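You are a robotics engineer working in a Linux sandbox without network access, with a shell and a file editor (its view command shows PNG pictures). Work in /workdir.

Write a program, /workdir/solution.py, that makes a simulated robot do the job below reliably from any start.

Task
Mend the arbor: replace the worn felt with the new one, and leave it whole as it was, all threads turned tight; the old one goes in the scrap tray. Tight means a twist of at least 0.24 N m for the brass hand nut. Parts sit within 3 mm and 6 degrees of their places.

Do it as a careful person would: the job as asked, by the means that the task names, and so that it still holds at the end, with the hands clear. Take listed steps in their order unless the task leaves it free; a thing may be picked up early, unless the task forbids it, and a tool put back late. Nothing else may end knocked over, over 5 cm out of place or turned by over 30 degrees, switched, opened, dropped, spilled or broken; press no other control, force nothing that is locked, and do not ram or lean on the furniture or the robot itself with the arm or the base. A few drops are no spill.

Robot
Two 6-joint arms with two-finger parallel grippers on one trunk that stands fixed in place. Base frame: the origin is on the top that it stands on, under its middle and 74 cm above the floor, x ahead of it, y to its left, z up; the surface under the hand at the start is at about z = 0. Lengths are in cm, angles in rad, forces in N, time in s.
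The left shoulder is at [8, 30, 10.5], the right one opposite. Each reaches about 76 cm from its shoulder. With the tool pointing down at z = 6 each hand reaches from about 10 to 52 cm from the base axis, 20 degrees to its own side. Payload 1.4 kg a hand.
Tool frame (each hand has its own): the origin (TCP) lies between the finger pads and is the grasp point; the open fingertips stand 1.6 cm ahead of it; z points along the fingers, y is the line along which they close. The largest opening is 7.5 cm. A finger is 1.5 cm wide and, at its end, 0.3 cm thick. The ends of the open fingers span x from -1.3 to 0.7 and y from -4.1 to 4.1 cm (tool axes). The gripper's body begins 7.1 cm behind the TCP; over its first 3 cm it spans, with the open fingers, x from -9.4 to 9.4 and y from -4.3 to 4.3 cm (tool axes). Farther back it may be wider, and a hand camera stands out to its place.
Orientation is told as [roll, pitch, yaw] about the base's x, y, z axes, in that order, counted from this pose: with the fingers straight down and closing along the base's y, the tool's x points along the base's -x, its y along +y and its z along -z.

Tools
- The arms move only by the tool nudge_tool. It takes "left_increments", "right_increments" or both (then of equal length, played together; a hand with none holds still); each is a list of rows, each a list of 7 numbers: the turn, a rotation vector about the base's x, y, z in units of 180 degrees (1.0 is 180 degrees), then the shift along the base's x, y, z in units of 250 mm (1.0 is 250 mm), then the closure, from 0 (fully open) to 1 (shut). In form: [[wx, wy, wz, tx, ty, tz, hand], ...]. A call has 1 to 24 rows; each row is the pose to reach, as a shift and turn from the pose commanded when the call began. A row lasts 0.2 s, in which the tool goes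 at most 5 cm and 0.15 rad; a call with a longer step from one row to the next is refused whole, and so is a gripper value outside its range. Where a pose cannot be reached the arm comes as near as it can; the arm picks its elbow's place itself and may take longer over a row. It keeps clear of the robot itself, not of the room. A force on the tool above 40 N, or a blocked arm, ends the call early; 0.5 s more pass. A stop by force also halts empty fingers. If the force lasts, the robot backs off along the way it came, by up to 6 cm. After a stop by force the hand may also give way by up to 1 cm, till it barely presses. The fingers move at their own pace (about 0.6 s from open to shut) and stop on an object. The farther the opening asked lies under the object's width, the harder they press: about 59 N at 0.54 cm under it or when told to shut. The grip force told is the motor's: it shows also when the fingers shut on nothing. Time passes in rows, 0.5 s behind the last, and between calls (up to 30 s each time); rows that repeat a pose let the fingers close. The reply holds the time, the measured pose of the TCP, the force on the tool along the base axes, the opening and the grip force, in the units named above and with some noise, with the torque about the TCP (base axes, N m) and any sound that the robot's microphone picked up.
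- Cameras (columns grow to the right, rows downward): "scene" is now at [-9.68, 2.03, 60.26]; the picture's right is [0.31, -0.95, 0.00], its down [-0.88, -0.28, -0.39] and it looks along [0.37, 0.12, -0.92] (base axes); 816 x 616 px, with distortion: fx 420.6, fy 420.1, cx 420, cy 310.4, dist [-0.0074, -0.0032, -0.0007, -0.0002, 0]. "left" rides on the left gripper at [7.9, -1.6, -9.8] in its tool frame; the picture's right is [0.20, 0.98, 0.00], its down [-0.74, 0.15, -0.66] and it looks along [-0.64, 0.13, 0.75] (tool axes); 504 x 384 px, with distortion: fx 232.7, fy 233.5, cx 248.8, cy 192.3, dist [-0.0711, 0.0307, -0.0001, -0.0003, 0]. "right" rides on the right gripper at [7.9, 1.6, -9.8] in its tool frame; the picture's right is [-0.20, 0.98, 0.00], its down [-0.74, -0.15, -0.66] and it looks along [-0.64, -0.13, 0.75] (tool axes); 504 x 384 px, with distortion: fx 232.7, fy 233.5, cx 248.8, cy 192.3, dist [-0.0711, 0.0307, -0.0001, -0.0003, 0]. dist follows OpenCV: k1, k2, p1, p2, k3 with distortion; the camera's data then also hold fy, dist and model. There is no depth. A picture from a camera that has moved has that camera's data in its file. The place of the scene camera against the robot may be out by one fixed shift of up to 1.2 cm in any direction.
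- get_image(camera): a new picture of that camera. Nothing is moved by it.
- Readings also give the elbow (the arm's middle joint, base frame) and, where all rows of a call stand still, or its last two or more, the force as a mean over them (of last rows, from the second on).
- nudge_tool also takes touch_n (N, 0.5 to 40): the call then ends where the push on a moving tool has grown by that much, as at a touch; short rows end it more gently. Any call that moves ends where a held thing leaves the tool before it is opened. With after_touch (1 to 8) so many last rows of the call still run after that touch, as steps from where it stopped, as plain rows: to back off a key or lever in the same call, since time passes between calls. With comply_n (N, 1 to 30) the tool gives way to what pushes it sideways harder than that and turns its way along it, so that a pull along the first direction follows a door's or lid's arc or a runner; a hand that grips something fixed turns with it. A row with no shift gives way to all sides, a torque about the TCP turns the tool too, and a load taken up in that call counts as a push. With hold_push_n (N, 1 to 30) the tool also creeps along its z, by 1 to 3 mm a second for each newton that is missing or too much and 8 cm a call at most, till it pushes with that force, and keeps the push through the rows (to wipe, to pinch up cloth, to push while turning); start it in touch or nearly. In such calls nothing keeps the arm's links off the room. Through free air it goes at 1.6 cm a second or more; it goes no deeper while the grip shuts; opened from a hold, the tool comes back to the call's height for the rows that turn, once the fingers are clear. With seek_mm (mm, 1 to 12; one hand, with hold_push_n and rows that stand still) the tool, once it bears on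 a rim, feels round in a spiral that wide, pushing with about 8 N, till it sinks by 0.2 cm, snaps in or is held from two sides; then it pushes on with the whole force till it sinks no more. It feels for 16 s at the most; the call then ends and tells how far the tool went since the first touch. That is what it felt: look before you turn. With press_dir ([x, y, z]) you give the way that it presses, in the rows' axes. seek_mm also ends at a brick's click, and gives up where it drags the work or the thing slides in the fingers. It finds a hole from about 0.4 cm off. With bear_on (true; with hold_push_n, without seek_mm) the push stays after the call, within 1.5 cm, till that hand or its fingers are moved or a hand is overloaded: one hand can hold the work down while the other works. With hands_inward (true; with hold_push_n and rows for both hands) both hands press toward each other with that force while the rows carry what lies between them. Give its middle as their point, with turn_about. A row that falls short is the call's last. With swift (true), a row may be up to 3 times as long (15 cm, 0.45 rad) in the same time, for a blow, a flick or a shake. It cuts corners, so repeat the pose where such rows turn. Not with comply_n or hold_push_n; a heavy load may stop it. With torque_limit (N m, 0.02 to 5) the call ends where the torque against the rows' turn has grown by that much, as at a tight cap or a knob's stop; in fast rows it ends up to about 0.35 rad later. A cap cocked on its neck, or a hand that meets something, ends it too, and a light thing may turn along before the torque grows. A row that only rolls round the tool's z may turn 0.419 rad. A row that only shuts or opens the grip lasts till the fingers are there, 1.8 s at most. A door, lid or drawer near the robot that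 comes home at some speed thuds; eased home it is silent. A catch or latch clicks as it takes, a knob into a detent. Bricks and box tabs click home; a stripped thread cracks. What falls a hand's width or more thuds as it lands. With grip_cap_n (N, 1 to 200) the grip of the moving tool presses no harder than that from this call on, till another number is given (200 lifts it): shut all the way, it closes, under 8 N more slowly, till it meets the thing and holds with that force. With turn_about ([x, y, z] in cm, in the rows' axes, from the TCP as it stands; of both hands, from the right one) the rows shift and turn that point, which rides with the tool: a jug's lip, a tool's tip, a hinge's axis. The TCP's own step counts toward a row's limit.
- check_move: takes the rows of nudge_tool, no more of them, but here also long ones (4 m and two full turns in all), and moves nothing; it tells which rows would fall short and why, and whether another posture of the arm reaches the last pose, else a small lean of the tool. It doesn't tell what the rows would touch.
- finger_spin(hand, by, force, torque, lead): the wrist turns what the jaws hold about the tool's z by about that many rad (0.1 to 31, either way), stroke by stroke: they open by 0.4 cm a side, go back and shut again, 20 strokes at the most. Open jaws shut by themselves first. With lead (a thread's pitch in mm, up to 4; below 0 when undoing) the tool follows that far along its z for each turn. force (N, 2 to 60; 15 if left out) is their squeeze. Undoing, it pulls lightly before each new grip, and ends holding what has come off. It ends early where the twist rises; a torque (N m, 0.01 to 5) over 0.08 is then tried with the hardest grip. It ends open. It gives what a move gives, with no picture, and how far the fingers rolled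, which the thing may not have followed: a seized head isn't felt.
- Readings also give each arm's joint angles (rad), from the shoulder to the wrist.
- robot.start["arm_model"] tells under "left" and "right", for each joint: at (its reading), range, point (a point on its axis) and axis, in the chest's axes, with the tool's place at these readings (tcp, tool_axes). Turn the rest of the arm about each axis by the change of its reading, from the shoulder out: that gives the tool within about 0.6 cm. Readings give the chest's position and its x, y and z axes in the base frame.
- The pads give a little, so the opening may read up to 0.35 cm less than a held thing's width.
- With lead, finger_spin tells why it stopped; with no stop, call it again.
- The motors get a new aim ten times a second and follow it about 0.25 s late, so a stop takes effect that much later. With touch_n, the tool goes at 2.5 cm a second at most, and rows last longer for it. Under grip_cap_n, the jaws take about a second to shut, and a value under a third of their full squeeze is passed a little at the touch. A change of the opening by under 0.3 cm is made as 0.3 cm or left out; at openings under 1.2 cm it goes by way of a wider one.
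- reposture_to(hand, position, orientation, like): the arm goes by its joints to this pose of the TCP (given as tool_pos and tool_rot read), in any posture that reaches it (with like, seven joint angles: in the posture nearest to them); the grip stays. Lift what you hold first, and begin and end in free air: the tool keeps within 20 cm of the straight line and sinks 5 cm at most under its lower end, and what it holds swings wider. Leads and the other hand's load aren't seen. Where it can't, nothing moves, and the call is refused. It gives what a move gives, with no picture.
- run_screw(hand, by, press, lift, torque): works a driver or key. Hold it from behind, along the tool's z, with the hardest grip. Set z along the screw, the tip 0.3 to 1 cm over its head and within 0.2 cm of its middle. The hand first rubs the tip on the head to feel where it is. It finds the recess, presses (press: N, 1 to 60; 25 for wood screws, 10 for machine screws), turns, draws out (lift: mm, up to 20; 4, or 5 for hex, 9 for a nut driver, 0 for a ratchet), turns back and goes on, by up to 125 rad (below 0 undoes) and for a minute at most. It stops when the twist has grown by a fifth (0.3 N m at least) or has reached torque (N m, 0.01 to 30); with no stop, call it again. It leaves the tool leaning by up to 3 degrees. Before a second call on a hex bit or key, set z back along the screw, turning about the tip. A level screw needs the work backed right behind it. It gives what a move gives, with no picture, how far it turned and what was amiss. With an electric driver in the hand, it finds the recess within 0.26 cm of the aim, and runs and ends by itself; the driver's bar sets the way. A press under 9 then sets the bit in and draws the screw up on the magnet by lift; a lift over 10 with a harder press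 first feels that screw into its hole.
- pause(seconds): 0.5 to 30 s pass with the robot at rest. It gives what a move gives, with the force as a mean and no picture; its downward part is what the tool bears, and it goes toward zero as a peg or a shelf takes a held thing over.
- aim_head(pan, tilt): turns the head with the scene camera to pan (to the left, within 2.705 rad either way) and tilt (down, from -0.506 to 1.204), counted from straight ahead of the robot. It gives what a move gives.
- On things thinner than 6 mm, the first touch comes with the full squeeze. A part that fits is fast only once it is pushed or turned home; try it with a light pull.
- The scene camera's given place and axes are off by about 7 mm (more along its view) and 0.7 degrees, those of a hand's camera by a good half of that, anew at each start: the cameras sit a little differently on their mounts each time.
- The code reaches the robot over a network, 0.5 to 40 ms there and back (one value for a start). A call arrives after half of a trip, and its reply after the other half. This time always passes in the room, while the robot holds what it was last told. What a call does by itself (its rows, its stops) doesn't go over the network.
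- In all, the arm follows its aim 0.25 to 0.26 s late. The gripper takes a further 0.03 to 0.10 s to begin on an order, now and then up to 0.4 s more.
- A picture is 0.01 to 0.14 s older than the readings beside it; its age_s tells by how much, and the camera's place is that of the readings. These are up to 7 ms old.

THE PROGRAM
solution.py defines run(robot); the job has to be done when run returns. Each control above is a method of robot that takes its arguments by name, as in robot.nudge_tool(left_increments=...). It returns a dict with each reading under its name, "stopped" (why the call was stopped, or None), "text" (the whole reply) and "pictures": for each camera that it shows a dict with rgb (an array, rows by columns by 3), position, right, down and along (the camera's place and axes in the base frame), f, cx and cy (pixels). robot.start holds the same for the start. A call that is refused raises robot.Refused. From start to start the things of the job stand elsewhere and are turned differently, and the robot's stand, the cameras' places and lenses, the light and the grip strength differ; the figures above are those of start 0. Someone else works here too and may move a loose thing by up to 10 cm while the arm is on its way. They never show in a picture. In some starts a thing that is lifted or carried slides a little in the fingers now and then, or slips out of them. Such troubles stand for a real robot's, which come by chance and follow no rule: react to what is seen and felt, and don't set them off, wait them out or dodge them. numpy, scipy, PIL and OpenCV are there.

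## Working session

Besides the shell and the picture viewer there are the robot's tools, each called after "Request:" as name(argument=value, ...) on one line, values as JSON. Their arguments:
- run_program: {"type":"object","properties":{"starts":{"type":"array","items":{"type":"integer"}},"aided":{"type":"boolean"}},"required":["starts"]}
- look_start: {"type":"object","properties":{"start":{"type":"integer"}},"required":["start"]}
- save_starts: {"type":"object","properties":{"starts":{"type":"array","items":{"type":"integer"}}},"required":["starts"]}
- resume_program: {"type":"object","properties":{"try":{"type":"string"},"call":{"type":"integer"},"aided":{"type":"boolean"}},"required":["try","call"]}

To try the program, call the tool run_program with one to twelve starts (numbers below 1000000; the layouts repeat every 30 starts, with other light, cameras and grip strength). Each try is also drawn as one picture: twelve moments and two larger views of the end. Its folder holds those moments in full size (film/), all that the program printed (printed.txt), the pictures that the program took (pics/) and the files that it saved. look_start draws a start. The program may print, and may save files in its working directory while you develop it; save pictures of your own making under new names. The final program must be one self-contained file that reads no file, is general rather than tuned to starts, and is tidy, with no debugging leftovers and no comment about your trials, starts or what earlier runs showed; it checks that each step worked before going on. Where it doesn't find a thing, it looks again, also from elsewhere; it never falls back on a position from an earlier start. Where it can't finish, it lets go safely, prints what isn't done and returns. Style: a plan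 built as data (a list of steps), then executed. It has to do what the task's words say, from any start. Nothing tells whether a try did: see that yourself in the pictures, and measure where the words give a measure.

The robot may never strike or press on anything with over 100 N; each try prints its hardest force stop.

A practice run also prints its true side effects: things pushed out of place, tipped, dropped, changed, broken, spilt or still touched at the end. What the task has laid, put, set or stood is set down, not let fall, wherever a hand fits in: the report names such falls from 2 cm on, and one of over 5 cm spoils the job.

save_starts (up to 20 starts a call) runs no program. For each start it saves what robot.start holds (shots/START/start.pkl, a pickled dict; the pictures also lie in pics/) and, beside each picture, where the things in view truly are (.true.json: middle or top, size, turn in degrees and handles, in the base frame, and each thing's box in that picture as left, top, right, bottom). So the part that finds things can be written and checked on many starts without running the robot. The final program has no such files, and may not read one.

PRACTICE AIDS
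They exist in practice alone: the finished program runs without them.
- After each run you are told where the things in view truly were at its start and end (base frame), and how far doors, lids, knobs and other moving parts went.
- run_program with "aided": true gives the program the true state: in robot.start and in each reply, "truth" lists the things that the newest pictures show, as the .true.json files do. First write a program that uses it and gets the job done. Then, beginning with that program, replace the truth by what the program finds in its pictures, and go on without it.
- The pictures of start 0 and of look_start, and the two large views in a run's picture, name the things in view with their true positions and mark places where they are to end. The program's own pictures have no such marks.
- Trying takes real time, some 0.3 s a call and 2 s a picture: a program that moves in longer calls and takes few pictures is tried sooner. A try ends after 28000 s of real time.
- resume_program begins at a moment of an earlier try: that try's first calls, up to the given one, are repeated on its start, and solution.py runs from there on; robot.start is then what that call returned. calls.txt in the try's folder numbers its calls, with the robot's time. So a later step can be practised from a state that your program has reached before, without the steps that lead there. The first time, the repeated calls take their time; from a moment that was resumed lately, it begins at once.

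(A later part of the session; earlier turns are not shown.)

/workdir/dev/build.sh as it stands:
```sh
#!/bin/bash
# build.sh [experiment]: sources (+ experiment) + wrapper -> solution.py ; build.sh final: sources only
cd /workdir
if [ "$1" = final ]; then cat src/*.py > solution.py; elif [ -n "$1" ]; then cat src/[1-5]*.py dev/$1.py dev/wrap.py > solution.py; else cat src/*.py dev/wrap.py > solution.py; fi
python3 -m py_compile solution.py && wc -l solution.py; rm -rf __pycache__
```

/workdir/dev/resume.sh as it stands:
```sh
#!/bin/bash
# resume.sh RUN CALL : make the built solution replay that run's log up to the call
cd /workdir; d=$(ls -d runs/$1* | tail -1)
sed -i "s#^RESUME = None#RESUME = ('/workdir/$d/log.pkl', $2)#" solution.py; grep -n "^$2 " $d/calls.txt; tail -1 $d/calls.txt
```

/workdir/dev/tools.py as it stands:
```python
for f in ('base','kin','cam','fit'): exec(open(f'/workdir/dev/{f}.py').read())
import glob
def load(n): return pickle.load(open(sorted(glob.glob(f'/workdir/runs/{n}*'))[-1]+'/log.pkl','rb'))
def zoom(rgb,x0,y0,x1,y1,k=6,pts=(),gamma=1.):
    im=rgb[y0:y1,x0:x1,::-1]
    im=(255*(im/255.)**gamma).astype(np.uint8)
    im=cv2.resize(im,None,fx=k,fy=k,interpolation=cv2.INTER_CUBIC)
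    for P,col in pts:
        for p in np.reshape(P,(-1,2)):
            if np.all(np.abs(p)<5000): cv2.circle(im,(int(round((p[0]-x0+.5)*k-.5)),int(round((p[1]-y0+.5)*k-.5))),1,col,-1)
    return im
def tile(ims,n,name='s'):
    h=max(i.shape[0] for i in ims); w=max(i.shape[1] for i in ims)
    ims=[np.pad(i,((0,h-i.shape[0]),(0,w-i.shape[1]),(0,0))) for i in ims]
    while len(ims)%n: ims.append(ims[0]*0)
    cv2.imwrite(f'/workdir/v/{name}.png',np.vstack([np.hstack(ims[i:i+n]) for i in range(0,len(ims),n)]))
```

```bash
cd /workdir; cat src/20_vision.py src/25_find.py
```

```text
# ---------------------------------------------------------------- seeing

Fit = namedtuple('Fit', 'pose support count')
GAMMA = 2.


def camera_pose(picture):
    axes = np.array([picture['right'], picture['down'], picture['along']], float).T
    return Pose(np.array(picture['position'], float), square_up(axes))


class View:
    """A picture with the place of its camera."""

    def __init__(self, picture, pose=None, mat=None):
        self.picture, self.rgb, self.mat = picture, np.ascontiguousarray(picture['rgb']), mat
        self.pose = camera_pose(picture) if pose is None else pose
        self.focal = np.array([picture['f'], picture.get('fy', picture['f'])], float)
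        self.centre = np.array([picture['cx'], picture['cy']], float)
        self.dist = np.array(picture.get('dist', np.zeros(5)), float)
        self.open = np.zeros(self.rgb.shape[:2], np.uint8)
        self.open[3:-3, 3:-3] = 1

    def from_pose(self, pose):
        other = copy(self)
        other.pose = pose
        return other

    def pixel(self, points):
        local = (np.asarray(points, float) - self.pose.p) @ self.pose.R
        x, y = (np.clip(local[..., i] / np.maximum(local[..., 2], 1e-3), -2.5, 2.5) for i in (0, 1))
        k1, k2, p1, p2, k3 = self.dist
        r2 = np.minimum(x * x + y * y, 2.5)
        scale = 1 + r2 * (k1 + r2 * (k2 + r2 * k3))
        return self.centre + self.focal * np.stack([x * scale + 2 * p1 * x * y + p2 * (r2 + 2 * x * x),
                                                    y * scale + p1 * (r2 + 2 * y * y) + 2 * p2 * x * y], -1)

    def sample(self, image, pixels):
        pixels = pixels.astype(np.float32)
        return cv2.remap(image, pixels[..., 0], pixels[..., 1], cv2.INTER_LINEAR)

    def shows(self, pixels):
        u, v = np.moveaxis(np.round(pixels).astype(int), -1, 0)
        return self.open[np.clip(v, 0, self.open.shape[0] - 1), np.clip(u, 0, self.open.shape[1] - 1)] > 0

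    def in_field(self, points):
        local = self.pose.inverse(points)
        return points[np.abs(local[:, :2]).max(1) < 2 * local[:, 2]]

    def cover(self, points, margin=2, convex=True):
        """Leave out what the body with these corners hides."""
        corners = np.round(self.pixel(points[self.pose.inverse(points)[:, 2] > 0.5])).astype(np.int32)
        if len(corners) > 2:
            corners = cv2.convexHull(corners) if convex else corners
            cv2.fillPoly(self.open, [corners], 0)
            cv2.polylines(self.open, [corners], True, 0, 2 * margin + 1)

    @cached_property
    def tint(self):
        """Log brightness, red against green, and blue against green."""
        red, green, blue = cv2.split(np.log(cv2.GaussianBlur(self.rgb.astype(np.float32), (0, 0), 0.7) + 4))
        return np.dstack([(red + green + blue) / 3, red - green, blue - green])

    def commonest_tint(self, points):
        pixels = self.pixel(points)
        tints = self.sample(self.tint, pixels[self.shows(pixels)][:, None])[:, 0]
        alike = np.abs(tints[::7, None, 1:] - tints[:, 1:]).max(2) < 0.03
        return np.median(tints[alike[alike.sum(1).argmax()]], 0)

    @cached_property
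    def gradient(self):
        light = (self.rgb.astype(np.float32) / 255) ** GAMMA
        red, green, blue = cv2.split(cv2.GaussianBlur(light, (0, 0), 0.6))
        grey = (red + green + blue) / 3
        channels = np.dstack([grey, 1.5 * (red - green), 1.5 * (blue - (red + green) / 2)])
        level = 8 * GAMMA * (cv2.GaussianBlur(grey, (0, 0), 9) + 0.02)[..., None]
        return [cv2.Sobel(channels, cv2.CV_32F, dx, 1 - dx) / level for dx in (1, 0)]

    def edge_strength(self, pixels, normals):
        gx, gy = (self.sample(g, pixels) for g in self.gradient)
        nx, ny = normals.T[:, :, None, None].astype(np.float32)
        return np.maximum(np.linalg.norm(gx * nx + gy * ny, axis=2) - 0.7 * np.linalg.norm(gy * nx - gx * ny, axis=2), 0)

    def trace(self, outline, pose):
        """The outline's visible points, with their pixels and normals in the picture."""
        edges = outline(pose.inverse(self.pose.p))
        points = pose(edges[:, :3])
        pixels = self.pixel(points)
        along = unit(self.pixel(points + 0.01 * edges[:, 3:] @ pose.R.T) - pixels)
        seen = self.shows(pixels)
        return points[seen], pixels[seen], np.c_[-along[:, 1], along[:, 0]][seen]

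    def nearest_edges(self, pixels, normals, reach):
        """For each point: how far along its normal the likeliest edge lies, and how clear that edge is."""
        steps = np.arange(-reach, reach + 0.01, 0.5)
        across = pixels[:, None] + steps[None, :, None] * normals[:, None]
        aside = np.c_[-normals[:, 1], normals[:, 0]][:, None]
        edge = sum(self.edge_strength(across + k * aside, normals) for k in (-1, 0, 1)) / 3
        inner = edge[:, 1:-1]
        score = ((inner >= edge[:, :-2]) & (inner > edge[:, 2:])) * np.sqrt(inner) * np.exp(-1.4 * (steps[1:-1] / reach) ** 2)
        best, rows = score.argmax(1) + 1, np.arange(len(pixels))
        a, b, c = (edge[rows, best + k] for k in (-1, 0, 1))
        offset = steps[best] + 0.25 * np.clip((a - c) / np.minimum(a - 2 * b + c, -1e-9), -1, 1)
        return offset, (score.max(1) > 0) * np.clip((b - 0.012) / 0.03, 0, 1)

    def slide(self, outline, pose, radius):
        """The shift of the outline in the picture that suits the edges best, and its score."""
        _, pixels, normals = self.trace(outline, pose)
        if len(pixels) < 12:
            return np.zeros(2), 0.
        span = np.arange(-radius, radius + 1.)
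        shifts = np.stack(np.meshgrid(span, span), -1).reshape(-1, 2)
        score = np.minimum(self.edge_strength(pixels[:, None] + shifts, normals), 0.06).mean(0) / 0.06
        return shifts[score.argmax()], score.max()

    def slid(self, outline, pose, radius):
        shift, score = self.slide(outline, pose, radius)
        depth = self.pose.inverse(self.trace(outline, pose)[0].mean(0))[2] if score else 0.
        return pose.moved(self.pose.R[:, :2] @ (shift / self.focal * depth)), score

    def jacobian(self, points, pivot):
        """Change of the points' pixels with a shift and a turn about the pivot."""
        moves = [np.broadcast_to(axis, points.shape) for axis in np.eye(3)] + [np.cross(axis, points - pivot) for axis in np.eye(3)]
        return np.stack([(self.pixel(points + 1e-4 * move) - self.pixel(points)) / 1e-4 for move in moves], -1)

    def fit(self, outline, expected, spread, start=None, pivot=None, reaches=(4, 3, 2, 2)):
        """Lay an outline on the picture's edges; spread is how far its shift and turn may be from the expected."""
        pivot = expected.p if pivot is None else pivot
        pose = expected if start is None else start
        prior = np.diag(1 / np.asarray(spread, float) ** 2)
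        for reach in reaches:
            points, pixels, normals = self.trace(outline, pose)
            if len(points) < 12:
                return Fit(pose, 0., len(points))
            offset, clear = self.nearest_edges(pixels, normals, reach)
            hub = (pose @ expected.inverse)(pivot)
            astray = np.r_[hub - pivot, expected.way_to(pose)[1]]
            slope = np.einsum('ni,nij->nj', normals, self.jacobian(points, hub))
            step = np.zeros(6)
            for width in (reach, reach / 2, reach / 3, reach / 4):
                weighted = slope.T * clear / (1 + ((offset - slope @ step) / width) ** 2) ** 2
                step = np.linalg.solve(weighted @ slope + prior, weighted @ offset - prior @ astray)
            pose = pose.moved(step[:3], step[3:], hub)
        return Fit(pose, float(np.mean((clear > 0.3) & (np.abs(offset - slope @ step) < 0.9))), len(points))


class Patches(View):
    """A view whose picture tells how like one colour each pixel is."""

    def __init__(self, view, colour):
        self.likeness = np.exp(-0.5 * (((view.tint - view.mat - colour.tint) / colour.tolerance) ** 4).sum(2)).astype(np.float32)
        super().__init__({**view.picture, 'rgb': np.dstack([255 * self.likeness] * 3)}, view.pose)
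        self.open = view.open

    def share(self, points):
        """The mean likeness over each row of points, of which half at least should be in sight."""
        pixels = self.pixel(points)
        seen = self.shows(pixels)
        return (self.sample(self.likeness, pixels) * seen).sum(1) / np.maximum(seen.sum(1), points.shape[1] / 2)

    def lack(self, points):
        """The share of the points that are in sight and have another colour."""
        pixels = self.pixel(points)
        return np.mean((1 - self.sample(self.likeness, pixels[None])[0]) * self.shows(pixels))

    def filling(self, corners):
        """How much greater the likeness is on the body with these corners than round it."""
        body = cv2.fillConvexPoly(np.zeros_like(self.open), cv2.convexHull(np.round(self.pixel(corners)).astype(np.int32)), 1)
        near, far = (cv2.dilate(body, np.ones((size, size), np.uint8)) for size in (3, 13))
        return cv2.mean(self.likeness, body & self.open)[0] - cv2.mean(self.likeness, (far - near) & self.open)[0]


def spread(shift, tilt, yaw=None, height=None):
    return [shift, shift, shift if height is None else height, tilt, tilt, tilt if yaw is None else yaw]


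def fit_arbor_afresh(view, stack, expected):
    """Find the arbor's plate and its top separately, then fit the whole."""
    plate, top = arbor_outline(stack, high=2), arbor_outline(stack, low=8)
    tries = [(view.slide(plate, pose, 14), pose) for pose in (expected.moved(0, turn * UP) for turn in np.linspace(-0.15, 0.15, 7))]
    (plate_shift, _), pose = max(tries, key=lambda found: found[0][1])
    hub = pose([0, 0, SPINDLE_TOP])
    slopes, shifts = [], []
    for outline, shift in ((plate, plate_shift), (top, view.slide(top, pose, 30)[0])):
        points = view.trace(outline, pose)[0][::6]
        slopes.append(view.jacobian(points, hub).reshape(-1, 6))
        shifts.append(np.tile(shift, len(points)))
    slope, shift = np.vstack(slopes), np.concatenate(shifts)
    loose = spread(1., 0.08)
    step = np.linalg.solve(slope.T @ slope / 9 + np.diag(1 / np.square(loose)), slope.T @ shift / 9)
    return view.fit(arbor_outline(stack), pose, loose, pose.moved(step[:3], step[3:], hub), hub, (6, 5, 4, 3, 2, 2))


def cover_hand(view, tool, gap):
    for side in (-1, 1):
        corner = np.vstack([FINGER_EDGE, [[0.6, 2.7, -7], [-8, 0, -7]]])
        view.cover(tool((corner + [0, gap / 2, 0]) * [1, side, 1]), convex=False)
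    view.cover(tool([[x, y, z] for x in (-9, 1) for y in (-6.4, 6.4) for z in (-6.2, -9)]))


def cover_part(view, part, pose):
    view.cover(pose(np.vstack([circle(0, 0, z, part.radius, 24)[:, :3] for z in (0, -part.wall)])))


def fit_camera_mount(picture, told, gap):
    """The hand camera's place on the tool, from where the fingers show in its picture."""
    view, fingers, tool = View(picture, told), finger_outline(gap), upright([0, 0, 0])
    guesses = [view.slid(fingers, tool.moved(depth * told.R[:, 2]), 24) for depth in np.linspace(-1.8, 1.8, 13)]
    guesses.sort(key=lambda guess: -guess[1])
    fits = [view.fit(fingers, tool, spread(0.4, 0.006), guess, told.p, (6, 4, 3, 2, 2)) for guess, _ in guesses[:3]]
    best = max(fits, key=lambda fit: fit.support)
    return best._replace(pose=best.pose.inverse @ told)


Looks = namedtuple('Looks', 'colour inside outside outline yaws step least')
Attitude = namedtuple('Attitude', 'tilts play least_agreement least_shown')
FLAT = Attitude([0.], spread(0.7, 0.01, height=0.3), 0.95, 0.45)
ON_EDGE = Attitude([np.pi / 2], spread(0.7, 0.02, 0.25, 0.3), 1.1, 0.7)
LEANING = Attitude([0.25, 0.6, 1.], spread(0.7, 0.15, height=0.3), 1.15, 0.7)
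BENCH = (-4., 42.), (-24., 41.)


def arbor_looks(stack):
    x, y, z = PLATE
    return Looks(BLUE, rectangle(x - 0.6, y - 0.6, z, 6), rectangle(x + 1, y + 1, z / 2, 6), arbor_outline(stack),
                 np.radians(np.arange(-90, 90, 10)), 0.6, 0.55)


TRAY_LOOKS = Looks(ORANGE, rectangle(*(TRAY - [0.6, 0.6, 0]), 8, 0.5), rectangle(*(TRAY + [0.8, 0.8, 0]), 8), tray_outline,
                   np.radians(np.arange(-90, 90, 10)), 0.6, 0.55)
LEAFLET_LOOKS = Looks(PAPER, leaflet_border(-1., 10), leaflet_border(1.2, 10), lambda eye: leaflet_border(),
                      np.radians(np.arange(-60, 61, 4)), 1., 0.4)


def peaks(places, scores):
    """The numbers of the few best places that lie well apart."""
    scores = scores.copy()
    for _ in range(5):
        if np.any(scores > 0.3):
            best = scores.argmax()
            yield best
            scores[np.linalg.norm(places - places[best], axis=1) < 2.5] = 0


def likely_places(view, looks, area):
    """Level poses in this area of the bench at which the picture has the thing's colour, the best first."""
    places, patches = grid(*area, looks.step), Patches(view, looks.colour)
    scores = np.zeros((len(looks.yaws), len(places)))
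    for score, yaw in zip(scores, looks.yaws):
        for sign, points in ((1, looks.inside), (-1, looks.outside)):
            score += sign * patches.share(places[:, None] + upright([0, 0, 0], yaw)(points[:, :3]))
    for best in peaks(places, scores.max(0)):
        yield upright(places[best], looks.yaws[scores[:, best].argmax()]), scores[:, best].max()


def find(view, looks, area):
    """The level pose of a thing in this area of the bench, or None."""
    best, best_score = None, 2 * looks.least
    for guess, score in likely_places(view, looks, area):
        start = view.slid(looks.outline, guess, 8)[0]
        fit = view.fit(looks.outline, guess, spread(2 * looks.step, 0.01, 0.15, 0.3), start, reaches=(5, 4, 3, 2, 2))
        if fit.support > looks.least and fit.count >= 40 and fit.support + score > best_score:
            best, best_score = levelled(fit.pose), fit.support + score
    return best


def blobs(view, part, area, taken):
    """Places at which the picture has a patch of about a part's size, however the part may lie."""
    places = grid(*area, 0.35, part.height / 2)
    for other, room in (([0, 0, 0], MAST[0][1] + 1), *((place, 2) for place in taken)):
        places = places[apart(places, other) > room]
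    places = places[view.shows(view.pixel(places))]
    if not len(places):
        return places
    ray = unit(places - view.pose.p)
    across = unit(np.cross(ray, view.pose.R[:, 1]))
    facing = np.stack([across, np.cross(ray, across)], 1)
    core, body, beside = (view.share(places[:, None] + circle(0, 0, 0, share * part.radius, 12)[:, :2] @ facing)
                          for share in (0.48, 0.8, 1.35))
    return places[list(peaks(places, (core + body) / 2 - beside))]


def brought_down(part, pose, eye):
    """The pose, moved along the line of sight until the part rests on the mat."""
    ray = eye - middle_of(part, pose)
    return pose.moved(-ray / ray[2] * rims_of(part, pose)[:, 2].min())


def lay_outline(view, patches, part, place, attitude):
    """Fits for a part that shows at this place and lies in this attitude, any way round and either way up.

    A tilted outline is first laid on the patch of the part's colour, which has fewer edges to mislead it.
    """
    outline, eye, flat = lying_outline(part), view.pose.p, attitude is FLAT
    reach = int(np.clip(0.4 * view.focal[0] * part.radius / np.linalg.norm(place - eye), 5, 14))
    yaws = np.linspace(0, 2 * np.pi, 1 if flat else 12, endpoint=False)
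    axes = [rotation(yaw * UP) @ rotation(tilt * SIDEWAYS) for yaw in yaws for tilt in attitude.tilts]
    guesses = [brought_down(part, Pose(place + part.wall / 2 * R[:, 2], R), eye) for R in axes]
    starts = [brought_down(part, (view if flat else patches).slid(outline, guess, reach)[0], eye) for guess in guesses]
    for start in sorted(starts, key=lambda start: -patches.filling(rims_of(part, start)))[:6]:
        middle = middle_of(part, start)
        rough = start if flat else patches.fit(outline, start, attitude.play, None, middle, (8, 6, 4)).pose
        fit = view.fit(outline, start, attitude.play, rough, middle, (4, 3, 2, 2))
        yield fit
        if part.boss:
            yield view.fit(outline, brought_down(part, turned_over(part, fit.pose), eye), attitude.play, None, middle, (4, 3, 2, 2))


def merit_of(fit, patches, part, attitude):
    """How well a fit agrees with the picture and with the mat under it; 0 if not well enough."""
    rims, facing = rims_of(part, fit.pose), unit(fit.pose.inverse(patches.pose.p))[2]
    face = fit.pose(circle(0, 0, 0 if facing > 0 else -part.wall, 0.75 * part.radius, 16)[:, :3])
    agreement, shown = fit.support + patches.filling(rims), patches.shows(patches.pixel(rims)).mean()
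    if fit.support < 0.5 or fit.count < 36 or agreement < attitude.least_agreement or shown < attitude.least_shown:
        return 0
    if not part.boss and (patches.share(face[None])[0] < 0.3 or abs(facing) < 0.3 and attitude is not FLAT):
        return 0  # only its face tells a plain disc from other things
    return agreement + 0.25 * min(0, rims[:, 2].min() + 0.25) + 0.05 * (part.boss > 0 > facing) - 0.05 * (attitude is not FLAT)


def find_part(view, part, area, taken, props, attitudes):
    """The pose of a loose part in this area of the bench, or None. Props are the solids that it could lean on."""
    patches = Patches(view, part.colour)
    best, best_merit = None, 0
    for attitude, place in product(attitudes, blobs(patches, part, area, taken)):
        if attitude is not FLAT and best and best.support > 0.85:
            break
        if attitude is not LEANING or min(distance(solid, place) for solid in props) < part.radius + 1:
            for fit in lay_outline(view, patches, part, place, attitude):
                merit = merit_of(fit, patches, part, attitude)
                if merit > best_merit:
                    best, best_merit = fit, merit
    if not best:
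        return None
    pose = brought_down(part, best.pose, view.pose.p) if rims_of(part, best.pose)[:, 2].min() < 0 else best.pose
    return pose if part.boss or pose.R[2, 2] > 0 else turned_over(part, pose)


def apart(a, b):
    return np.linalg.norm((np.asarray(a) - b)[..., :2], axis=-1)


def around(place, reach):
    return tuple((middle - reach, middle + reach) for middle in place[:2])
```

```bash
cd /workdir; cat src/30_arm.py src/40_route.py; sed -n 286,300p src/50_job.py; cat dev/wrap.py
```

```text
# ---------------------------------------------------------------- the left arm

class Trouble(Exception):
    """Something did not go as it should."""


class Slip(Trouble):
    """The part has left the fingers."""


class Askew(Trouble):
    """The part has to be laid down and taken anew."""


class Jammed(Trouble):
    """The nut has stopped without locking."""


class OutOfReach(Trouble):
    """The hand cannot get to a place."""


def damped_solve(matrices, vectors):
    across = matrices.transpose(0, 2, 1)
    return np.linalg.solve(across @ matrices + 0.1 * np.eye(6), across @ vectors[..., None])[..., 0]


def in_steps(poses, length, angle):
    """The poses, with so many between them that no step shifts or turns by more than this."""
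    path = poses[:1]
    for start, end in zip(poses, poses[1:]):
        shift, turn = start.way_to(end)
        count = int(np.ceil(max(np.linalg.norm(shift) / length, np.linalg.norm(turn) / angle, 1e-6)))
        path += [start.moved(shift * k / count, turn * k / count) for k in range(1, count + 1)]
    return path


class Chain:
    """Kinematics of the arm, for many postures at once."""

    def __init__(self, start):
        model = start['arm_model']['left']
        chest = Pose(np.array(start['chest position']), np.array(start['chest axes']).T)
        self.used = np.linalg.norm(model['axis'], axis=1) > 0.5
        self.rest = np.array(model['at'])[self.used]
        self.low, self.high = np.array(model['range'])[self.used].T
        self.points = chest(model['point'])[self.used]
        axes = np.array(model['axis'])[self.used] @ chest.R.T
        self.axes = axes / np.linalg.norm(axes, axis=1, keepdims=True)
        self.tool = chest @ Pose(np.array(model['tcp']), square_up(np.array(model['tool_axes']).T))

    def forward(self, angles):
        """The tool's places and axes, and how they change with each joint."""
        shift, R = np.zeros((len(angles), 3)), np.tile(np.eye(3), (len(angles), 1, 1))
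        points, axes = [], []
        for point, axis, angle in zip(self.points, self.axes, (angles - self.rest).T):
            points.append(R @ point + shift)
            axes.append(R @ axis)
            R = R @ rotation(angle[:, None] * axis)
            shift = points[-1] - R @ point
        places = R @ self.tool.p + shift
        slopes = np.concatenate([np.cross(axes, places - points), axes], 2).transpose(1, 2, 0)
        return places, R @ self.tool.R, slopes

    def misfit(self, angles, places, axes):
        now, now_axes, slopes = self.forward(angles)
        return np.c_[places - now, Rotation.from_matrix(axes @ now_axes.transpose(0, 2, 1)).as_rotvec()], slopes

    def bearing(self, places):
        return heading(places - self.points[0])

    def inverse(self, places, axes, offsets=0., margin=-1.):
        """Joint angles for tool poses that point about downward, and whether they meet them.

        Where a joint comes within the margin of its end, the tool keeps its place and leans.
        """
        bearing, low, high = self.bearing(places), self.low + margin, self.high - margin
        angles = np.tile(self.rest, (len(places), 1))
        angles[:, 0], angles[:, 5] = -bearing, wrap(heading(-axes[:, :, 0]) - bearing)
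        weight = np.repeat([1., 3.], 3)
        for _ in range(30):
            error, slopes = self.misfit(angles + offsets, places, axes)
            slopes *= weight[:, None]
            step = damped_solve(slopes, error * weight)
            free = np.where(step > 0, angles < high, angles > low)
            step = damped_solve(slopes * free[:, None], error * weight)
            angles = np.clip(angles + step / np.maximum(1, np.abs(step).max(1, keepdims=True) / 0.5), low, high)
            if np.abs(step).max() < 1e-5:
                break
        return angles, (np.linalg.norm(error[:, :3], axis=1) < 0.1) & (np.linalg.norm(error[:, 3:], axis=1) < 0.15)


class Hand:
    """The left hand. Its poses are true ones: sightings of the arbor teach it how its readings are off."""
    DOUBT = np.r_[np.radians([1.5, 1.5, 1.5, 2.5, 2.5, 2.5]), 0.4, 0.4, 0.4]
    NOISE = np.repeat([0.08, 0.005], 3)
    DITHER = np.outer([12, 12, -9, -9, 6, 6, -4, -4, 2, 0], [1, 1, -1, 1, 1, 1]) / 1000
    ROWS = 24

    def __init__(self, robot):
        self.robot, self.chain = robot, Chain(robot.start)
        self.joint_offsets, self.base_offset, self.sightings = np.zeros(6), np.zeros(3), []
        self.take(robot.start)
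        self.closure, self.mat = 1 - min(1, self.gap / OPENING), None
        self.told_mount = self.mount = self.read.inverse @ camera_pose(robot.start['pictures']['left'])

    def take(self, reply):
        self.read = Pose(np.array(reply['left_tool_pos']), Rotation.from_euler('xyz', reply['left_tool_rot']).as_matrix() @ TOOL_DOWN)
        self.gap, self.force, self.moment = reply['left_finger_gap'], np.array(reply['left_force']), np.array(reply['left_moment'])

    @property
    def joints(self):
        return self.chain.inverse(self.read.p[None], self.read.R[None])[0]

    @property
    def tool(self):
        return self.tool_at(self.joints)

    def tool_at(self, joints):
        places, axes, _ = self.chain.forward(joints + self.joint_offsets)
        return Pose(places[0] + self.base_offset, axes[0])

    def joints_for(self, places, axes):
        """The joint readings at these poses, and whether they are within reach."""
        return self.chain.inverse(places - self.base_offset, axes, self.joint_offsets, 0.025)

    def nearest(self, pose):
        return self.tool_at(self.joints_for(pose.p[None], pose.R[None])[0])

    def as_read(self, poses, dither=False):
        """The readings at these poses. A dying shake of the joints at the end frees them of their friction."""
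        angles, _ = self.joints_for(np.array([pose.p for pose in poses]), np.array([pose.R for pose in poses]))
        if dither:
            angles = np.vstack([angles, angles[-1] + self.DITHER])
        return [Pose(*pose) for pose in zip(*self.chain.forward(angles)[:2])]

    def learn(self, true_tool):
        """Refit the offsets to all sightings, with this one of where the tool is now."""
        self.sightings.append((self.joints[0], *true_tool))
        angles, places, axes = (np.array(column) for column in zip(*self.sightings))
        trust = 1 / self.NOISE / max(1, len(angles) / 6) ** 0.5
        for _ in range(3):
            offsets = np.r_[self.joint_offsets, self.base_offset]
            error, slopes = self.chain.misfit(angles + self.joint_offsets, places - self.base_offset, axes)
            slopes = np.concatenate([slopes, np.tile(np.eye(6, 3), (len(angles), 1, 1))], 2)
            matrix = np.vstack([*(slopes * trust[:, None]), np.diag(1 / self.DOUBT)])
            offsets += np.linalg.lstsq(matrix, np.r_[(error * trust).ravel(), -offsets / self.DOUBT], rcond=None)[0]
            self.joint_offsets, self.base_offset = offsets[:6], offsets[6:]

    def picture(self):
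        picture = self.robot.get_image(camera='left')['pictures']['left']
        self.read = camera_pose(picture) @ self.told_mount.inverse
        return picture

    def look(self):
        """A new view from the hand, without what the hand itself hides."""
        view = View(self.picture(), self.tool @ self.mount, self.mat)
        cover_hand(view, self.tool, self.gap)
        return view

    def rows(self, origin, readings):
        ways = (origin.way_to(reading) for reading in readings)
        return [[*map(float, turn / np.pi), *map(float, shift / 25), float(self.closure)] for shift, turn in ways]

    def can_follow(self, poses):
        rows = self.rows(self.read, self.as_read(poses[::-1 - len(poses) // self.ROWS][::-1]))
        return 'fall short' not in self.robot.check_move(left_increments=rows)['text']

    def send(self, rows, **options):
        reply = self.robot.nudge_tool(left_increments=rows, **options)
        self.take(reply)
        if 'left the tool' in reply['text']:
            raise Slip('the part slipped out of the fingers')
        return reply['stopped']

    def follow(self, poses, pace=3., dither=False, **options):
        """Go through the poses in straight lines, at so many cm a row. Returns why it stopped early."""
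        path = in_steps([self.tool, *poses], pace, 0.144)
        readings = in_steps([self.read, *self.as_read(path[1:], dither)], 4.8, 0.149)
        for first in range(0, len(readings) - 1, self.ROWS):
            stopped = self.send(self.rows(readings[first], readings[first + 1:first + 1 + self.ROWS]), **options)
            if stopped:
                return stopped
        return None

    def go(self, *poses, **options):
        stopped = self.follow(poses, **options)
        if stopped:
            raise Trouble(f'the arm was stopped ({stopped})')

    def rise(self, height, **options):
        self.go(self.tool.moved(height * UP), **options)

    def shut(self, force):
        self.closure = 1.
        self.send(self.rows(self.read, [self.read]), grip_cap_n=force)

    def open(self, gap=OPENING):
        self.closure = 1 - min(1, gap / OPENING)
        self.send(self.rows(self.read, [self.read]))


# ---------------------------------------------------------------- keeping clear

Solid = namedtuple('Solid', 'pose half rounding')
WIDE_BERTH = 4.5
SEARCHES = (2.4, 500), (1.8, 1500), (1., 2000)  # margins, with the numbers of waypoints
TRAVEL_HEIGHTS = 7.5, 17.2
ROLL_LIMIT = 1.93
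LEVERS = np.array([1, 1, 1, 5, 10])
WRIST, WRIST_RADIUS = np.array([-4.4, 0, -16.6]), 4.


def post(place, height, radius):
    return Solid(upright([*place[:2], 0]), np.array([0, 0, height]), radius)


def box(pose, middle, half):
    return Solid(pose @ upright(middle), np.array(half, float), 0.)


BEYOND_BENCH = box(upright([0, BENCH[1][1] + 5, 0]), [20, 20, 0], [40, 20, 30])


def distance(solid, points):
    out = np.abs(solid.pose.inverse(points)) - solid.half
    beside = np.linalg.norm(np.maximum(out[..., :2], 0), axis=-1) + np.minimum(out[..., :2].max(-1), 0)
    return np.maximum(beside - solid.rounding, out[..., 2])


def hand_shape(gap):
    """Points on the fingers, the gripper's body and the camera, in the tool frame."""
    points = []
    for z in (1.6, 0.8, 0., -1.2, -2.7, -4., -5.2):
        far = np.interp(z, [-6.4, -2.7, 1.6], [-9.4, -4.4, -0.7])
        thick = np.interp(z, [-5.4, -1.2, 1.6], [2.5, 0.75, 0.3])
        points += [[x, side * (gap / 2 + y), z] for x in np.linspace(far, 0.6, 3) for y in (0, thick) for side in (-1, 1)]
    half = max(5., gap / 2 + 2.6)
    points += [[x, y, -6.4] for x in np.linspace(-9.4, 0.8, 6) for y in np.linspace(-half, half, 7)]
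    points += list(rectangle(5.1, half, -10, 5)[:, :3] - [4.3, 0, 0])
    points += [[8.8 + x, -1.8 + y, -10.8 + z] for x, y, z in product((-6, -4, -2, 0, 1.8), (-1.8, 0, 1.8), (-1.8, 1.8))]
    return np.array(points)


class Router:
    """Ways for the hand among solids. A station is x, y, z, the tool's roll against the arm's bearing, and its lean."""

    def __init__(self, hand, shape, solids):
        self.hand, self.shape, self.solids = hand, shape, solids

    def axes(self, stations):
        return pointing_down(self.hand.chain.bearing(stations[:, :3]) + stations[:, 3], stations[:, 4])

    def poses(self, stations):
        return [Pose(*pose) for pose in zip(stations[:, :3], self.axes(stations))]

    def station(self, pose):
        return np.r_[pose.p, wrap(heading(-pose.R[:, 0]) - self.hand.chain.bearing(pose.p)), np.arcsin(pose.R[2, 0])]

    def reachable(self, stations):
        return self.hand.joints_for(stations[:, :3], self.axes(stations))[1]

    def points(self, stations):
        return stations[:, None, :3] + self.shape @ self.axes(stations).transpose(0, 2, 1)

    def wrists(self, stations):
        """The middles of balls that hold the wrist's motors, one of which stands out away from the shoulder."""
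        axes = self.axes(stations)
        middles, back = stations[:, :3] + axes @ WRIST, -axes[:, :, 2]
        across = unit(np.cross(UP, middles - self.hand.chain.points[0]))
        outward = unit(np.cross(across, back))
        return middles[:, None] + np.stack([-4 * back, 0 * back, 3.5 * outward, 7 * outward, 7.4 * np.cross(outward, across)], 1)

    def clearance(self, stations):
        points = np.concatenate([self.points(stations), self.wrists(stations)], 1)
        radii = np.where(np.arange(points.shape[1]) < len(self.shape), 0, WRIST_RADIUS)
        return np.min([(distance(solid, points) - radii).min(1) for solid in self.solids], 0)

    @staticmethod
    def apart(a, b):
        return np.linalg.norm((a - b) * LEVERS, axis=-1)

    def between(self, a, b, step):
        return np.linspace(a, b, 2 + int(self.apart(a, b) / step))[1:]

    def waypoints(self, ends, count):
        low, high = TRAVEL_HEIGHTS
        corners = [*ends[:, :2].min(0) - 9, low, -ROLL_LIMIT, 0], [*ends[:, :2].max(0) + 9, high, ROLL_LIMIT, 0]
        above = [[*end[:2], z, end[3], lean] for end in ends for z in np.linspace(low, high, 7) for lean in {0, end[4].round(1)}]
        beside = [np.r_[point[:3], end[3:]] for end in ends for radius in (3, 6) for point in circle(*end[:3], radius, 10)]
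        stations = np.vstack([above, beside, np.linspace(*ends, 8)[1:-1], np.random.default_rng(0).uniform(*corners, (count, 5))])
        stations = stations[self.clearance(stations) > 0]
        return stations[self.reachable(stations)]

    def route(self, goal):
        """Poses along a short and roomy way to the goal, or None."""
        ends = np.array([self.station(self.hand.tool), goal])
        way = next(filter(None, (self.search(ends, *search) for search in SEARCHES)), None)
        return way and self.poses(np.vstack([self.between(a, b, 3.) for a, b in zip(way, way[1:])]))

    def search(self, ends, margin, count):
        """Stations from one end to the other. Near the ends the way may be as tight as they are."""
        tight = self.clearance(ends) - 0.2

        def crowding(stations):
            room, from_ends = self.clearance(stations), self.apart(stations[:, None], ends)
            needed = np.minimum(margin, (tight + 0.15 * np.maximum(0, from_ends - 6)).min(1))
            return np.where(room < needed, np.inf, 1 + 40 * np.maximum(0, 1 - room / WIDE_BERTH) ** 4)

        def toll(a, b):
            stations = self.between(a, b, 1.)
            weight = crowding(stations).mean()
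            if weight < np.inf and np.all(self.reachable(stations) | (self.apart(stations, ends[0]) < 3)):
                return self.apart(a, b) * weight
            return np.inf

        nodes = np.vstack([ends, self.waypoints(ends, count)])
        lengths, weights = self.apart(nodes[:, None], nodes), crowding(nodes)
        cost = np.where(lengths < 15, (1 + lengths + 0.05 * lengths ** 2) * (weights[:, None] + weights), np.inf)
        way = cheapest_way(cost, lambda a, b: toll(*nodes[[a, b]]) < np.inf)
        return way and straightened(list(nodes[way]), toll)


def cheapest_way(cost, is_clear):
    """The nodes of the cheapest way from node 0 to node 1; a leg is checked only once a way would take it."""
    checked = set()
    for _ in range(200):
        before = dijkstra(cost, indices=1, return_predecessors=True)[1]
        if before[0] < 0:
            break
        way = [0]
        while way[-1] != 1:
            way.append(before[way[-1]])
        legs = set(zip(way, way[1:]))
        blocked = [leg for leg in legs - checked if not is_clear(*leg)]
        if not blocked:
            return way
        checked |= legs
        for a, b in blocked:
            cost[a, b] = cost[b, a] = np.inf
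    return None


def straightened(way, toll):
    """The way without the corners that can be cut at no cost."""
    kept = way[:1]
    for corner, after in zip(way[1:], way[2:]):
        if toll(kept[-1], after) > 1.02 * (toll(kept[-1], corner) + toll(corner, after)):
            kept.append(corner)
    return kept + way[-1:]
            if way and self.hand.can_follow(way + router.poses(stations[[best]])):
                self.hand.go(*way, pace=3.2)
                return best
            merit -= nearness(stations, stations[best])
            merit[best] = -np.inf
        raise OutOfReach('the hand cannot get down there')

    def tool_for(self, place, lever, axes):
        """The tool pose that puts this point of the tool frame at the place, with these axes as far as the wrist allows."""
        axes = self.hand.nearest(Pose(place - axes @ lever, axes)).R
        return Pose(place - axes @ lever, axes)

    def on_axis(self, arbor, underside, part, grasp, roll):
        """The tool pose that has a grasped part upright on the arbor's axis, with its underside at this height."""
        axes = pointing_down(self.hand.chain.bearing(self.arbor.p) + roll)


# ======== development wrapper
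import pickle, time, traceback, sys
np.set_printoptions(precision=2, suppress=True, linewidth=200)
LOG, TRACE, TRUTH = [], [], {}
RESUME = None
UNDO = False
DROPS, DROP_RATE = 2, 0.014
def say(*a):
    TRACE.append(' '.join(str(x) for x in a))
class Logged:
    def __init__(s, robot):
        s.robot, s.start, s.Refused = robot, robot.start, robot.Refused
        s.old = pickle.load(open(RESUME[0], 'rb'))[:RESUME[1] + 1] if RESUME else []
        if s.old: s.start = s.old[0][2]
        LOG.append(('start', {}, s.start))
    def maybe_drop(s, kw):
        job, rows = JOBS[0] if JOBS else None, kw['left_increments']
        if 'rng' not in vars(s): s.rng, s.drops = np.random.default_rng(), 0
        if job and job.held and job.held not in job.stack and s.drops < DROPS and rows[-1][6] == 1 and len(rows) > 1 and job.hand.tool.p[2] > 2:
            hits = np.flatnonzero(s.rng.random(len(rows)) < DROP_RATE * (0.3 if np.linalg.norm(rows[-1][3:6]) < 0.08 else 1))
            if len(hits):
                k = hits[0]; s.drops += 1
                new = [list(r) for r in rows[:k + 3]]
                for r in new[k:]: r[6] = max(0, 1 - (job.hand.gap + 1.2) / 7.5)
                r = s.robot.nudge_tool(left_increments=new)
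                r = s.robot.pause(seconds=1.); r['text'] += '\nDROPPED: the held thing left the tool'; r['stopped'] = 'left the tool'
                return r
        return s.robot.nudge_tool(**kw)
    def __getattr__(s, name):
        def call(**kw):
            if len(LOG) < len(s.old):
                assert s.old[len(LOG)][0] == name, (len(LOG), name, s.old[len(LOG)][0]); r = s.old[len(LOG)][2]
            else: r = s.maybe_drop(kw) if name == 'nudge_tool' else getattr(s.robot, name)(**kw)
            LOG.append((name, kw, r))
            for t in r.get('truth', []): TRUTH[t['name']] = t
            if name == 'nudge_tool':
                rows = kw['left_increments']; e = np.array(rows[-1])
                extra = [l for l in r['text'].split('\n') if not l.startswith(('right', 'left_', 'chest', 'head', 't:', 'left joints'))]
                say(' ' * DEPTH[0], '#%d' % (len(LOG) - 1), 't%.0f' % r['t'], 'n%d' % len(rows), 'd', e[3:6] * 25, 'w%.2f' % (e[2] * np.pi), '->', np.array(r['left_tool_pos']), 'yaw%.3f' % r['left_tool_rot'][2], 'F', r['left_force'], 'Mz', r['left_moment'][2], 'gap', r['left_finger_gap'], *extra)
            elif name == 'get_image':
                tr = [(t['name'][:5], t['centre'], t['tilt']) for t in r.get('truth', []) if t['name'] in ('brass hand nut', 'steel flange', 'worn felt', 'new felt')]
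                if tr != LAST[0]: say(' ' * DEPTH[0], '#%d' % (len(LOG) - 1), 'pic', kw['camera'], [t for t in tr if t not in LAST[0]])
                else: say(' ' * DEPTH[0], '#%d' % (len(LOG) - 1), 'pic', kw['camera'])
                LAST[0] = tr
            elif name == 'check_move' and 'short' in r['text']: say(' ' * DEPTH[0], 'check', r['text'][:130])
            return r
        return call
DEPTH, LAST, FITS = [0], [[]], []
def brief(x):
    if isinstance(x, Part): return x.name
    if isinstance(x, Pose): return '%s tilt%s' % (x.p, np.degrees(x.R[:2, 2]).round(1))
    if isinstance(x, (tuple, list)) and len(x) < 5: return '(' + ','.join(brief(y) for y in x) + ')'
    if isinstance(x, np.ndarray): return str(x) if x.size < 7 else 'array'
    if isinstance(x, float): return '%.2f' % x
    return str(x) if isinstance(x, (int, str, bool, np.bool_, type(None))) else '.'
def traced(cls, name, quiet):
    f = getattr(cls, name)
    def g(self, *a, **k):
        if not quiet: say(' ' * DEPTH[0] + name, *map(brief, a))
        DEPTH[0] += 1; n = len(FITS)
        try: r = f(self, *a, **k)
        except Trouble as e:
            if not getattr(e, 'said', 0): say(' ' * DEPTH[0], 'TROUBLE in', name, e, FITS[n:][-3:]); e.said = 1
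            raise
        finally: DEPTH[0] -= 1
        if name == 'check_grasp': say(' ' * DEPTH[0] + ' grasp', brief(self.grasp), FITS[n:][-3:])
        elif name == 'sight_arbor': say(' ' * DEPTH[0] + ' arbor', brief(self.arbor.inverse @ r), FITS[n:][-3:], 'tool', self.hand.tool.p)
        elif name == 'gauge': say(' ' * DEPTH[0] + ' gauge %.2f' % self.stack.get(a[0], -1), max(FITS[n + 1:]), 'of', len(FITS) - n - 1)
        elif r is not None and name != 'steer': say(' ' * DEPTH[0] + name, '=', brief(r))
        return r
    setattr(cls, name, g)
for _n, _f in list(vars(Job).items()):
    if type(_f).__name__ == 'function' and _n not in ('__init__', 'solids', 'router', 'tool_for', 'on_axis', 'cover_known', 'overviews', 'spot_tray', 'confirm', 'in_tray', 'is_hooked', 'is_seated', 'regauge', 'locate', 'bare_place', 'overview', 'aim_over_spindle', 'cover_held', 'views', 'try_travel', 'rise_to', 'spot', 'check_bench', 'free_places', 'fetch'):
        traced(Job, _n, _n in ('check_grasp', 'sight_arbor', 'steer', 'gauge', 'let_go', 'grip'))
JOBS = []
_init = Job.__init__
def _noted_init(self, r): _init(self, r); JOBS.append(self)
Job.__init__ = _noted_init
_fit = View.fit
def _logged_fit(self, outline, *a, **k):
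    r = _fit(self, outline, *a, **k); FITS.append((round(r.support, 2), r.count)); SHOWN.append((len(LOG) - 1, self, outline, r)) if KEEP else None
    return r
View.fit = _logged_fit; SHOWN, KEEP = [], False
_find_part = find_part
def find_part(*a, **k):
    n = len(FITS); r = _find_part(*a, **k)
    if len(FITS) > n and (r or a[-1][-1] is not FLAT): say(' ' * DEPTH[0] + ' find', a[1].name, r and '%s axis%s' % (middle_of(a[1], r), r.R[:, 2]), sorted(FITS[n:])[::-1][:3], len(FITS) - n)
    return r
_run = run
def run(robot):
    t = time.time()
    try:
        _run(Logged(robot))
        if UNDO and JOBS[0].is_seated(NUT) and NEW_FELT in JOBS[0].stack:
            job = JOBS[0]; say('UNDO TEST'); job.robot.pause(seconds=5); job.regrip_nut(job.roll, HARDEST_GRIP); ms = []; y0 = TRUTH.get('brass hand nut', {}).get('yaw'); job.hand.rise(0.8, pace=.3)
            for _ in range(18):
                job.turn_nut(0.02); ms.append(job.hand.moment[2])
                if ms[-1] < -0.5: break
            job.hand.picture(); print('undo', min(ms), len(ms), 'nut', y0, TRUTH.get('brass hand nut', {}).get('yaw'), 'twists', sum(l.lstrip().startswith('twist_nut =') for l in TRACE)); job.let_go(); job.withdraw()
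    except Exception: say(traceback.format_exc()); print(traceback.format_exc()[-200:])
    finally:
        if not KEEP:
            pickle.dump(LOG, open('log.pkl', 'wb')); open('trace.txt', 'w').write('\n'.join(TRACE) + '\n')
        print('calls', len(LOG), 'real', round(time.time() - t), 'cpu', round(time.process_time()), 'troubles', [l.strip()[:90] for l in TRACE if 'TROUBLE' in l][:6])
```

```bash
cd /workdir; sed -i 's/^DROPS, DROP_RATE = .*/DROPS, DROP_RATE = 0, 0.014/' dev/wrap.py; dev/build.sh; cat /tmp/rp.py; cat dev/replay.py; grep -n "" runs/050_start18/trace.txt | sed -n '/#84 /,/#104 /p' | cut -c1-220
```

```text
1721 solution.py
import sys
exec(open('/workdir/dev/replay.py').read())
replay(sys.argv[1],upto=int(sys.argv[2])); print('\n'.join(l[:200] for l in TRACE[-int(sys.argv[3]):]))
# usage: exec, then replay('010_start2'[, experiment]) ; fills SHOWN/TRACE
import glob,sys
def replay(run_name, exp=None, upto=100000):
    G=globals()
    files=sorted(glob.glob('/workdir/src/[1-5]*.py'))+[f'/workdir/dev/{exp}.py'] if exp else sorted(glob.glob('/workdir/src/*.py'))
    for f in files+['/workdir/dev/wrap.py']: exec(compile(open(f).read(),f,'exec'),G)
    G['KEEP']=True; G['RESUME']=(sorted(glob.glob(f'/workdir/runs/{run_name}*'))[0]+'/log.pkl',upto)
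    class End(BaseException): pass
    class R:
        start=None; Refused=type('Refused',(Exception,),{})
        def __getattr__(s,n): raise End()
    try: G['run'](R())
    except End: pass
_s=open('/workdir/dev/tools.py').read(); exec(_s[_s.index('def zoom'):])
def overlay(entry,k=3,box=None,gamma=.7):
    n,v,o,f=entry; _,px,_=v.trace(o,f.pose)
    if box is None:
        if len(px)==0: px=np.array([[250,190.]])
        lo=np.maximum(px.min(0)-25,0).astype(int); hi=(px.max(0)+25).astype(int); box=(*lo,*hi)
    im=zoom(v.rgb,*box,k,[(px,(0,0,255))],gamma)
    cv2.putText(im,'%d %.2f'%(n,f.support),(2,12),0,.45,(0,255,255)); return im
145:   #84 t174 n23 d [ 0.48  0.39 -0.11] w3.08 -> [20.28  9.19 15.01] yaw-2.635 F [2.6, -4.8, 2.1] Mz 0.03 gap 4.95
146:    #85 pic left [('brass', [19.0, 7.0, 13.9], 0)]
147:    arbor [-0.    0.07 -0.03] tilt[-0.  -0.1] [(0.93, 147)] tool [18.97  7.   15.15]
148:   gauge 14.95 (0.92, 60) of 3
149:   #86 t175 n1 d [ 0.21  0.03 -0.09] w-0.01 -> [20.42  9.19 14.95] yaw-2.653 F [0.4, -3.4, 1.8] Mz 0.06 gap 4.95
150:    #87 t177 n1 d [0. 0. 0.] w0.00 -> [20.44  9.2  14.95] yaw-2.658 F [-0.1, -2.1, 0.7] Mz 0.02 gap 3.45
151: turn_nut 3.20
152:   #88 t182 n23 d [-0.78 -0.29  0.31] w-3.07 -> [19.78  8.74 15.2 ] yaw0.543 F [-1.0, -0.7, 0.4] Mz -0.08 gap 3.42
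153: nut_comes_off
154:   #89 t183 n3 d [ 0.01 -0.01  0.56] w0.00 -> [19.55  9.05 15.53] yaw0.545 F [0.2, 0.0, -2.1] Mz 0.05 gap 3.42
155:   #90 t184 n2 d [-0.01  0.01 -0.6 ] w0.00 -> [19.55  9.03 15.46] yaw0.543 F [1.7, -2.9, 4.4] Mz 0.08 gap 3.42
156: nut_comes_off = False
157: regrip_nut -1.60
158:    #91 t185 n1 d [0. 0. 0.] w0.00 -> [19.59  9.03 15.41] yaw0.543 F [0.4, -1.5, 1.3] Mz 0.01 gap 4.92
159:   #92 t190 n23 d [ 0.72  0.   -0.4 ] w3.08 -> [20.38  9.22 14.87] yaw-2.643 F [0.0, -3.8, 0.9] Mz 0.04 gap 4.95
160:    #93 pic left [('brass', [19.3, 7.8, 13.6], 50)]
161:    arbor [ 0.07  0.05 -0.04] tilt[-0.  -0.1] [(0.92, 147)] tool [19.08  7.03 15.01]
162:   gauge 15.04 (0.24, 55) of 3
163:   TROUBLE in regrip_nut the brass hand nut does not show in its place on the spindle [(0.16, 56), (0.16, 61), (0.24, 55)]
164:recover . brass hand nut
165:  #94 t191 n1 d [0. 0. 0.] w0.00 -> [20.34  9.19 14.84] yaw-2.648 F [0.0, -1.1, 0.8] Mz 0.01 gap 7.5
166:  #95 t192 n3 d [ 0.04 -0.05  1.92] w-0.00 -> [20.39  9.08 16.65] yaw-2.649 F [1.1, 0.0, -0.2] Mz -0.02 gap 7.5
167:on_spindle brass hand nut
168: travel (19.06,6.91,17.10,0)
169:   #96 t195 n12 d [-0.32 -0.12  0.45] w1.60 -> [20.05  8.98 17.17] yaw-1.052 F [0.7, 1.2, -0.3] Mz -0.07 gap 7.5
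170:   #97 pic left
171:   arbor [-0.   -0.24  0.02] tilt[0.2 0.3] [(0.88, 148)] tool [19.04  6.84 17.13]
172:  gauge -1.00 (0.23, 64) of 6
173:on_spindle = False
174: #98 pic left
175: find brass hand nut [28.05  0.25  1.83] axis[-0.89  0.46  0.  ] [(0.74, 61), (0.7, 60), (0.61, 51)] 60
176:pick_up brass hand nut
177:  #99 t197 n1 d [0. 0. 0.] w0.00 -> [20.03  8.98 17.18] yaw-1.054 F [-0.7, -0.8, 0.9] Mz 0.01 gap 5.31
178: come_to_pick brass hand nut
179:  come_above array . array
180:    #101 t200 n10 d [ 8.67 -6.33 -9.74] w0.83 -> [28.72  2.52  7.67] yaw-0.216 F [1.6, -1.8, 2.3] Mz -0.1 gap 5.31
181:  come_above = .
182: come_to_pick = ([27.91  0.28  2.67  0.71  0.  ],1.45)
183:   #102 pic left
184:   TROUBLE in steer the brass hand nut is not where it should be []
185:recover . brass hand nut
186:  #103 t201 n1 d [0. 0. 0.] w0.00 -> [28.67  2.52  7.67] yaw-0.218 F [0.4, -0.2, 0.6] Mz -0.01 gap 7.5
187: #104 pic left
```

```bash
cd /workdir; python3 /tmp/rp.py 050_start18 98 16; dev/resume.sh 050_start18 92
```

```text
unscrew the nut and lay it aside: the brass hand nut does not show in its place on the spindle
calls 99 real 8 cpu 8 troubles ['TROUBLE in regrip_nut the brass hand nut does not show in its place on the spindle [(0.16,']
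    arbor [ 0.07  0.05 -0.04] tilt[-0.  -0.1] [(0.92, 147)] tool [19.08  7.03 15.01]
   gauge 15.04 (0.24, 55) of 3
   TROUBLE in regrip_nut the brass hand nut does not show in its place on the spindle [(0.16, 56), (0.16, 61), (0.24, 55)]
recover . brass hand nut
  #94 t191 n1 d [0. 0. 0.] w0.00 -> [20.34  9.19 14.84] yaw-2.648 F [0.0, -1.1, 0.8] Mz 0.01 gap 7.5
  #95 t192 n3 d [ 0.04 -0.05  1.92] w-0.00 -> [20.39  9.08 16.65] yaw-2.649 F [1.1, 0.0, -0.2] Mz -0.02 gap 7.5
on_spindle brass hand nut
 travel (19.06,6.91,17.10,0)
   #96 t195 n12 d [-0.32 -0.12  0.45] w1.60 -> [20.05  8.98 17.17] yaw-1.052 F [0.7, 1.2, -0.3] Mz -0.07 gap 7.5
   #97 pic left
   arbor [-0.   -0.24  0.02] tilt[0.2 0.3] [(0.88, 148)] tool [19.04  6.84 17.13]
  gauge -1.00 (0.23, 64) of 6
  #98 pic left
  find brass hand nut [19.56  7.71  1.83] axis[0.28 0.71 0.65] [(0.85, 117), (0.84, 117), (0.83, 117)] 18
on_spindle = True
pick_up brass hand nut
92:92 190.0 s nudge_tool
212 572.4 s nudge_tool
```

Request:
resume_program(try="050_start18", call=92, aided=true)

```text
start 18: the program ran to its end; ended at 804 s after 392 calls; force stops 0; side effects: none; picture: runs/051_start18/film.png
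truly, at the start (base frame, cm): new felt middle [17.6, 19.5, 1.3], turned 21.0 degrees; steel flange middle [19.0, 7.0, 11.5], turned -90.0 degrees; brass hand nut middle [19.0, 7.0, 12.9], turned -90.0 degrees; worn felt middle [19.0, 7.0, 9.7], turned -90.0 degrees; tray top [15.0, -10.0, 0.4], turned -90.0 degrees; leaflet middle [43.7, 18.0, 13.3], turned -76.0 degrees; gauge holder middle [23.0, 50.0, 2.4], turned -90.0 degrees; black clamp knob middle [9.0, 45.0, 1.1], turned 90.0 degrees; scrap tray middle [15.0, -10.0, 1.5], turned -90.0 degrees; blue gauge arm middle [10.4, 53.0, 1.2], turned -86.0 degrees; leaflet middle [41.9, 68.0, 13.3], turned -90.0 degrees; granite gauge stand middle [18.0, 68.0, 9.1], turned -90.0 degrees
truly, at the end (base frame, cm): new felt middle [19.0, 7.0, 9.6], turned -74.0 degrees; steel flange middle [19.0, 7.0, 11.4], turned -124.0 degrees; brass hand nut middle [19.0, 7.0, 12.9], turned -178.0 degrees; worn felt middle [15.0, -10.4, 1.7], turned -130.0 degrees; tray top [15.0, -10.0, 0.4], turned -90.0 degrees; leaflet middle [43.7, 18.0, 13.3], turned -76.0 degrees; dial gauge middle [23.0, 50.0, 6.2], turned -90.0 degrees; black clamp knob middle [9.0, 45.0, 1.1], turned 90.0 degrees; gauge holder middle [23.0, 50.0, 2.4], turned -90.0 degrees; scrap tray middle [15.0, -10.0, 1.5], turned -90.0 degrees; blue gauge arm middle [10.4, 53.0, 1.2], turned -86.0 degrees
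unscrew the nut and lay it aside: the brass hand nut does not show in its place on the spindle
unscrew the nut and lay it aside: the brass hand nut lies otherwise than it seemed
unscrew the nut and lay it aside: the brass hand nut lies otherwise than it seemed
unscrew the nut and lay it aside: the brass hand nut lies otherwise than it seemed
tighten the nut: the nut does not stay tight
The arbor is mended.
calls 485 real 765 cpu 31 troubles ['TROUBLE in regrip_nut the brass hand nut does not show in its place on the spindle [(0.23,', 'TROUBLE in pick_up the brass hand nut lies otherwise than it seemed [(0.67, 113), (0.78, 1', 'TROUBLE in steer the brass hand nut lies otherwise than it seemed [(0.51, 116), (0.64, 114', 'TROUBLE in steer the brass hand nut lies otherwise than it seemed [(0.53, 119), (0.52, 115']
```

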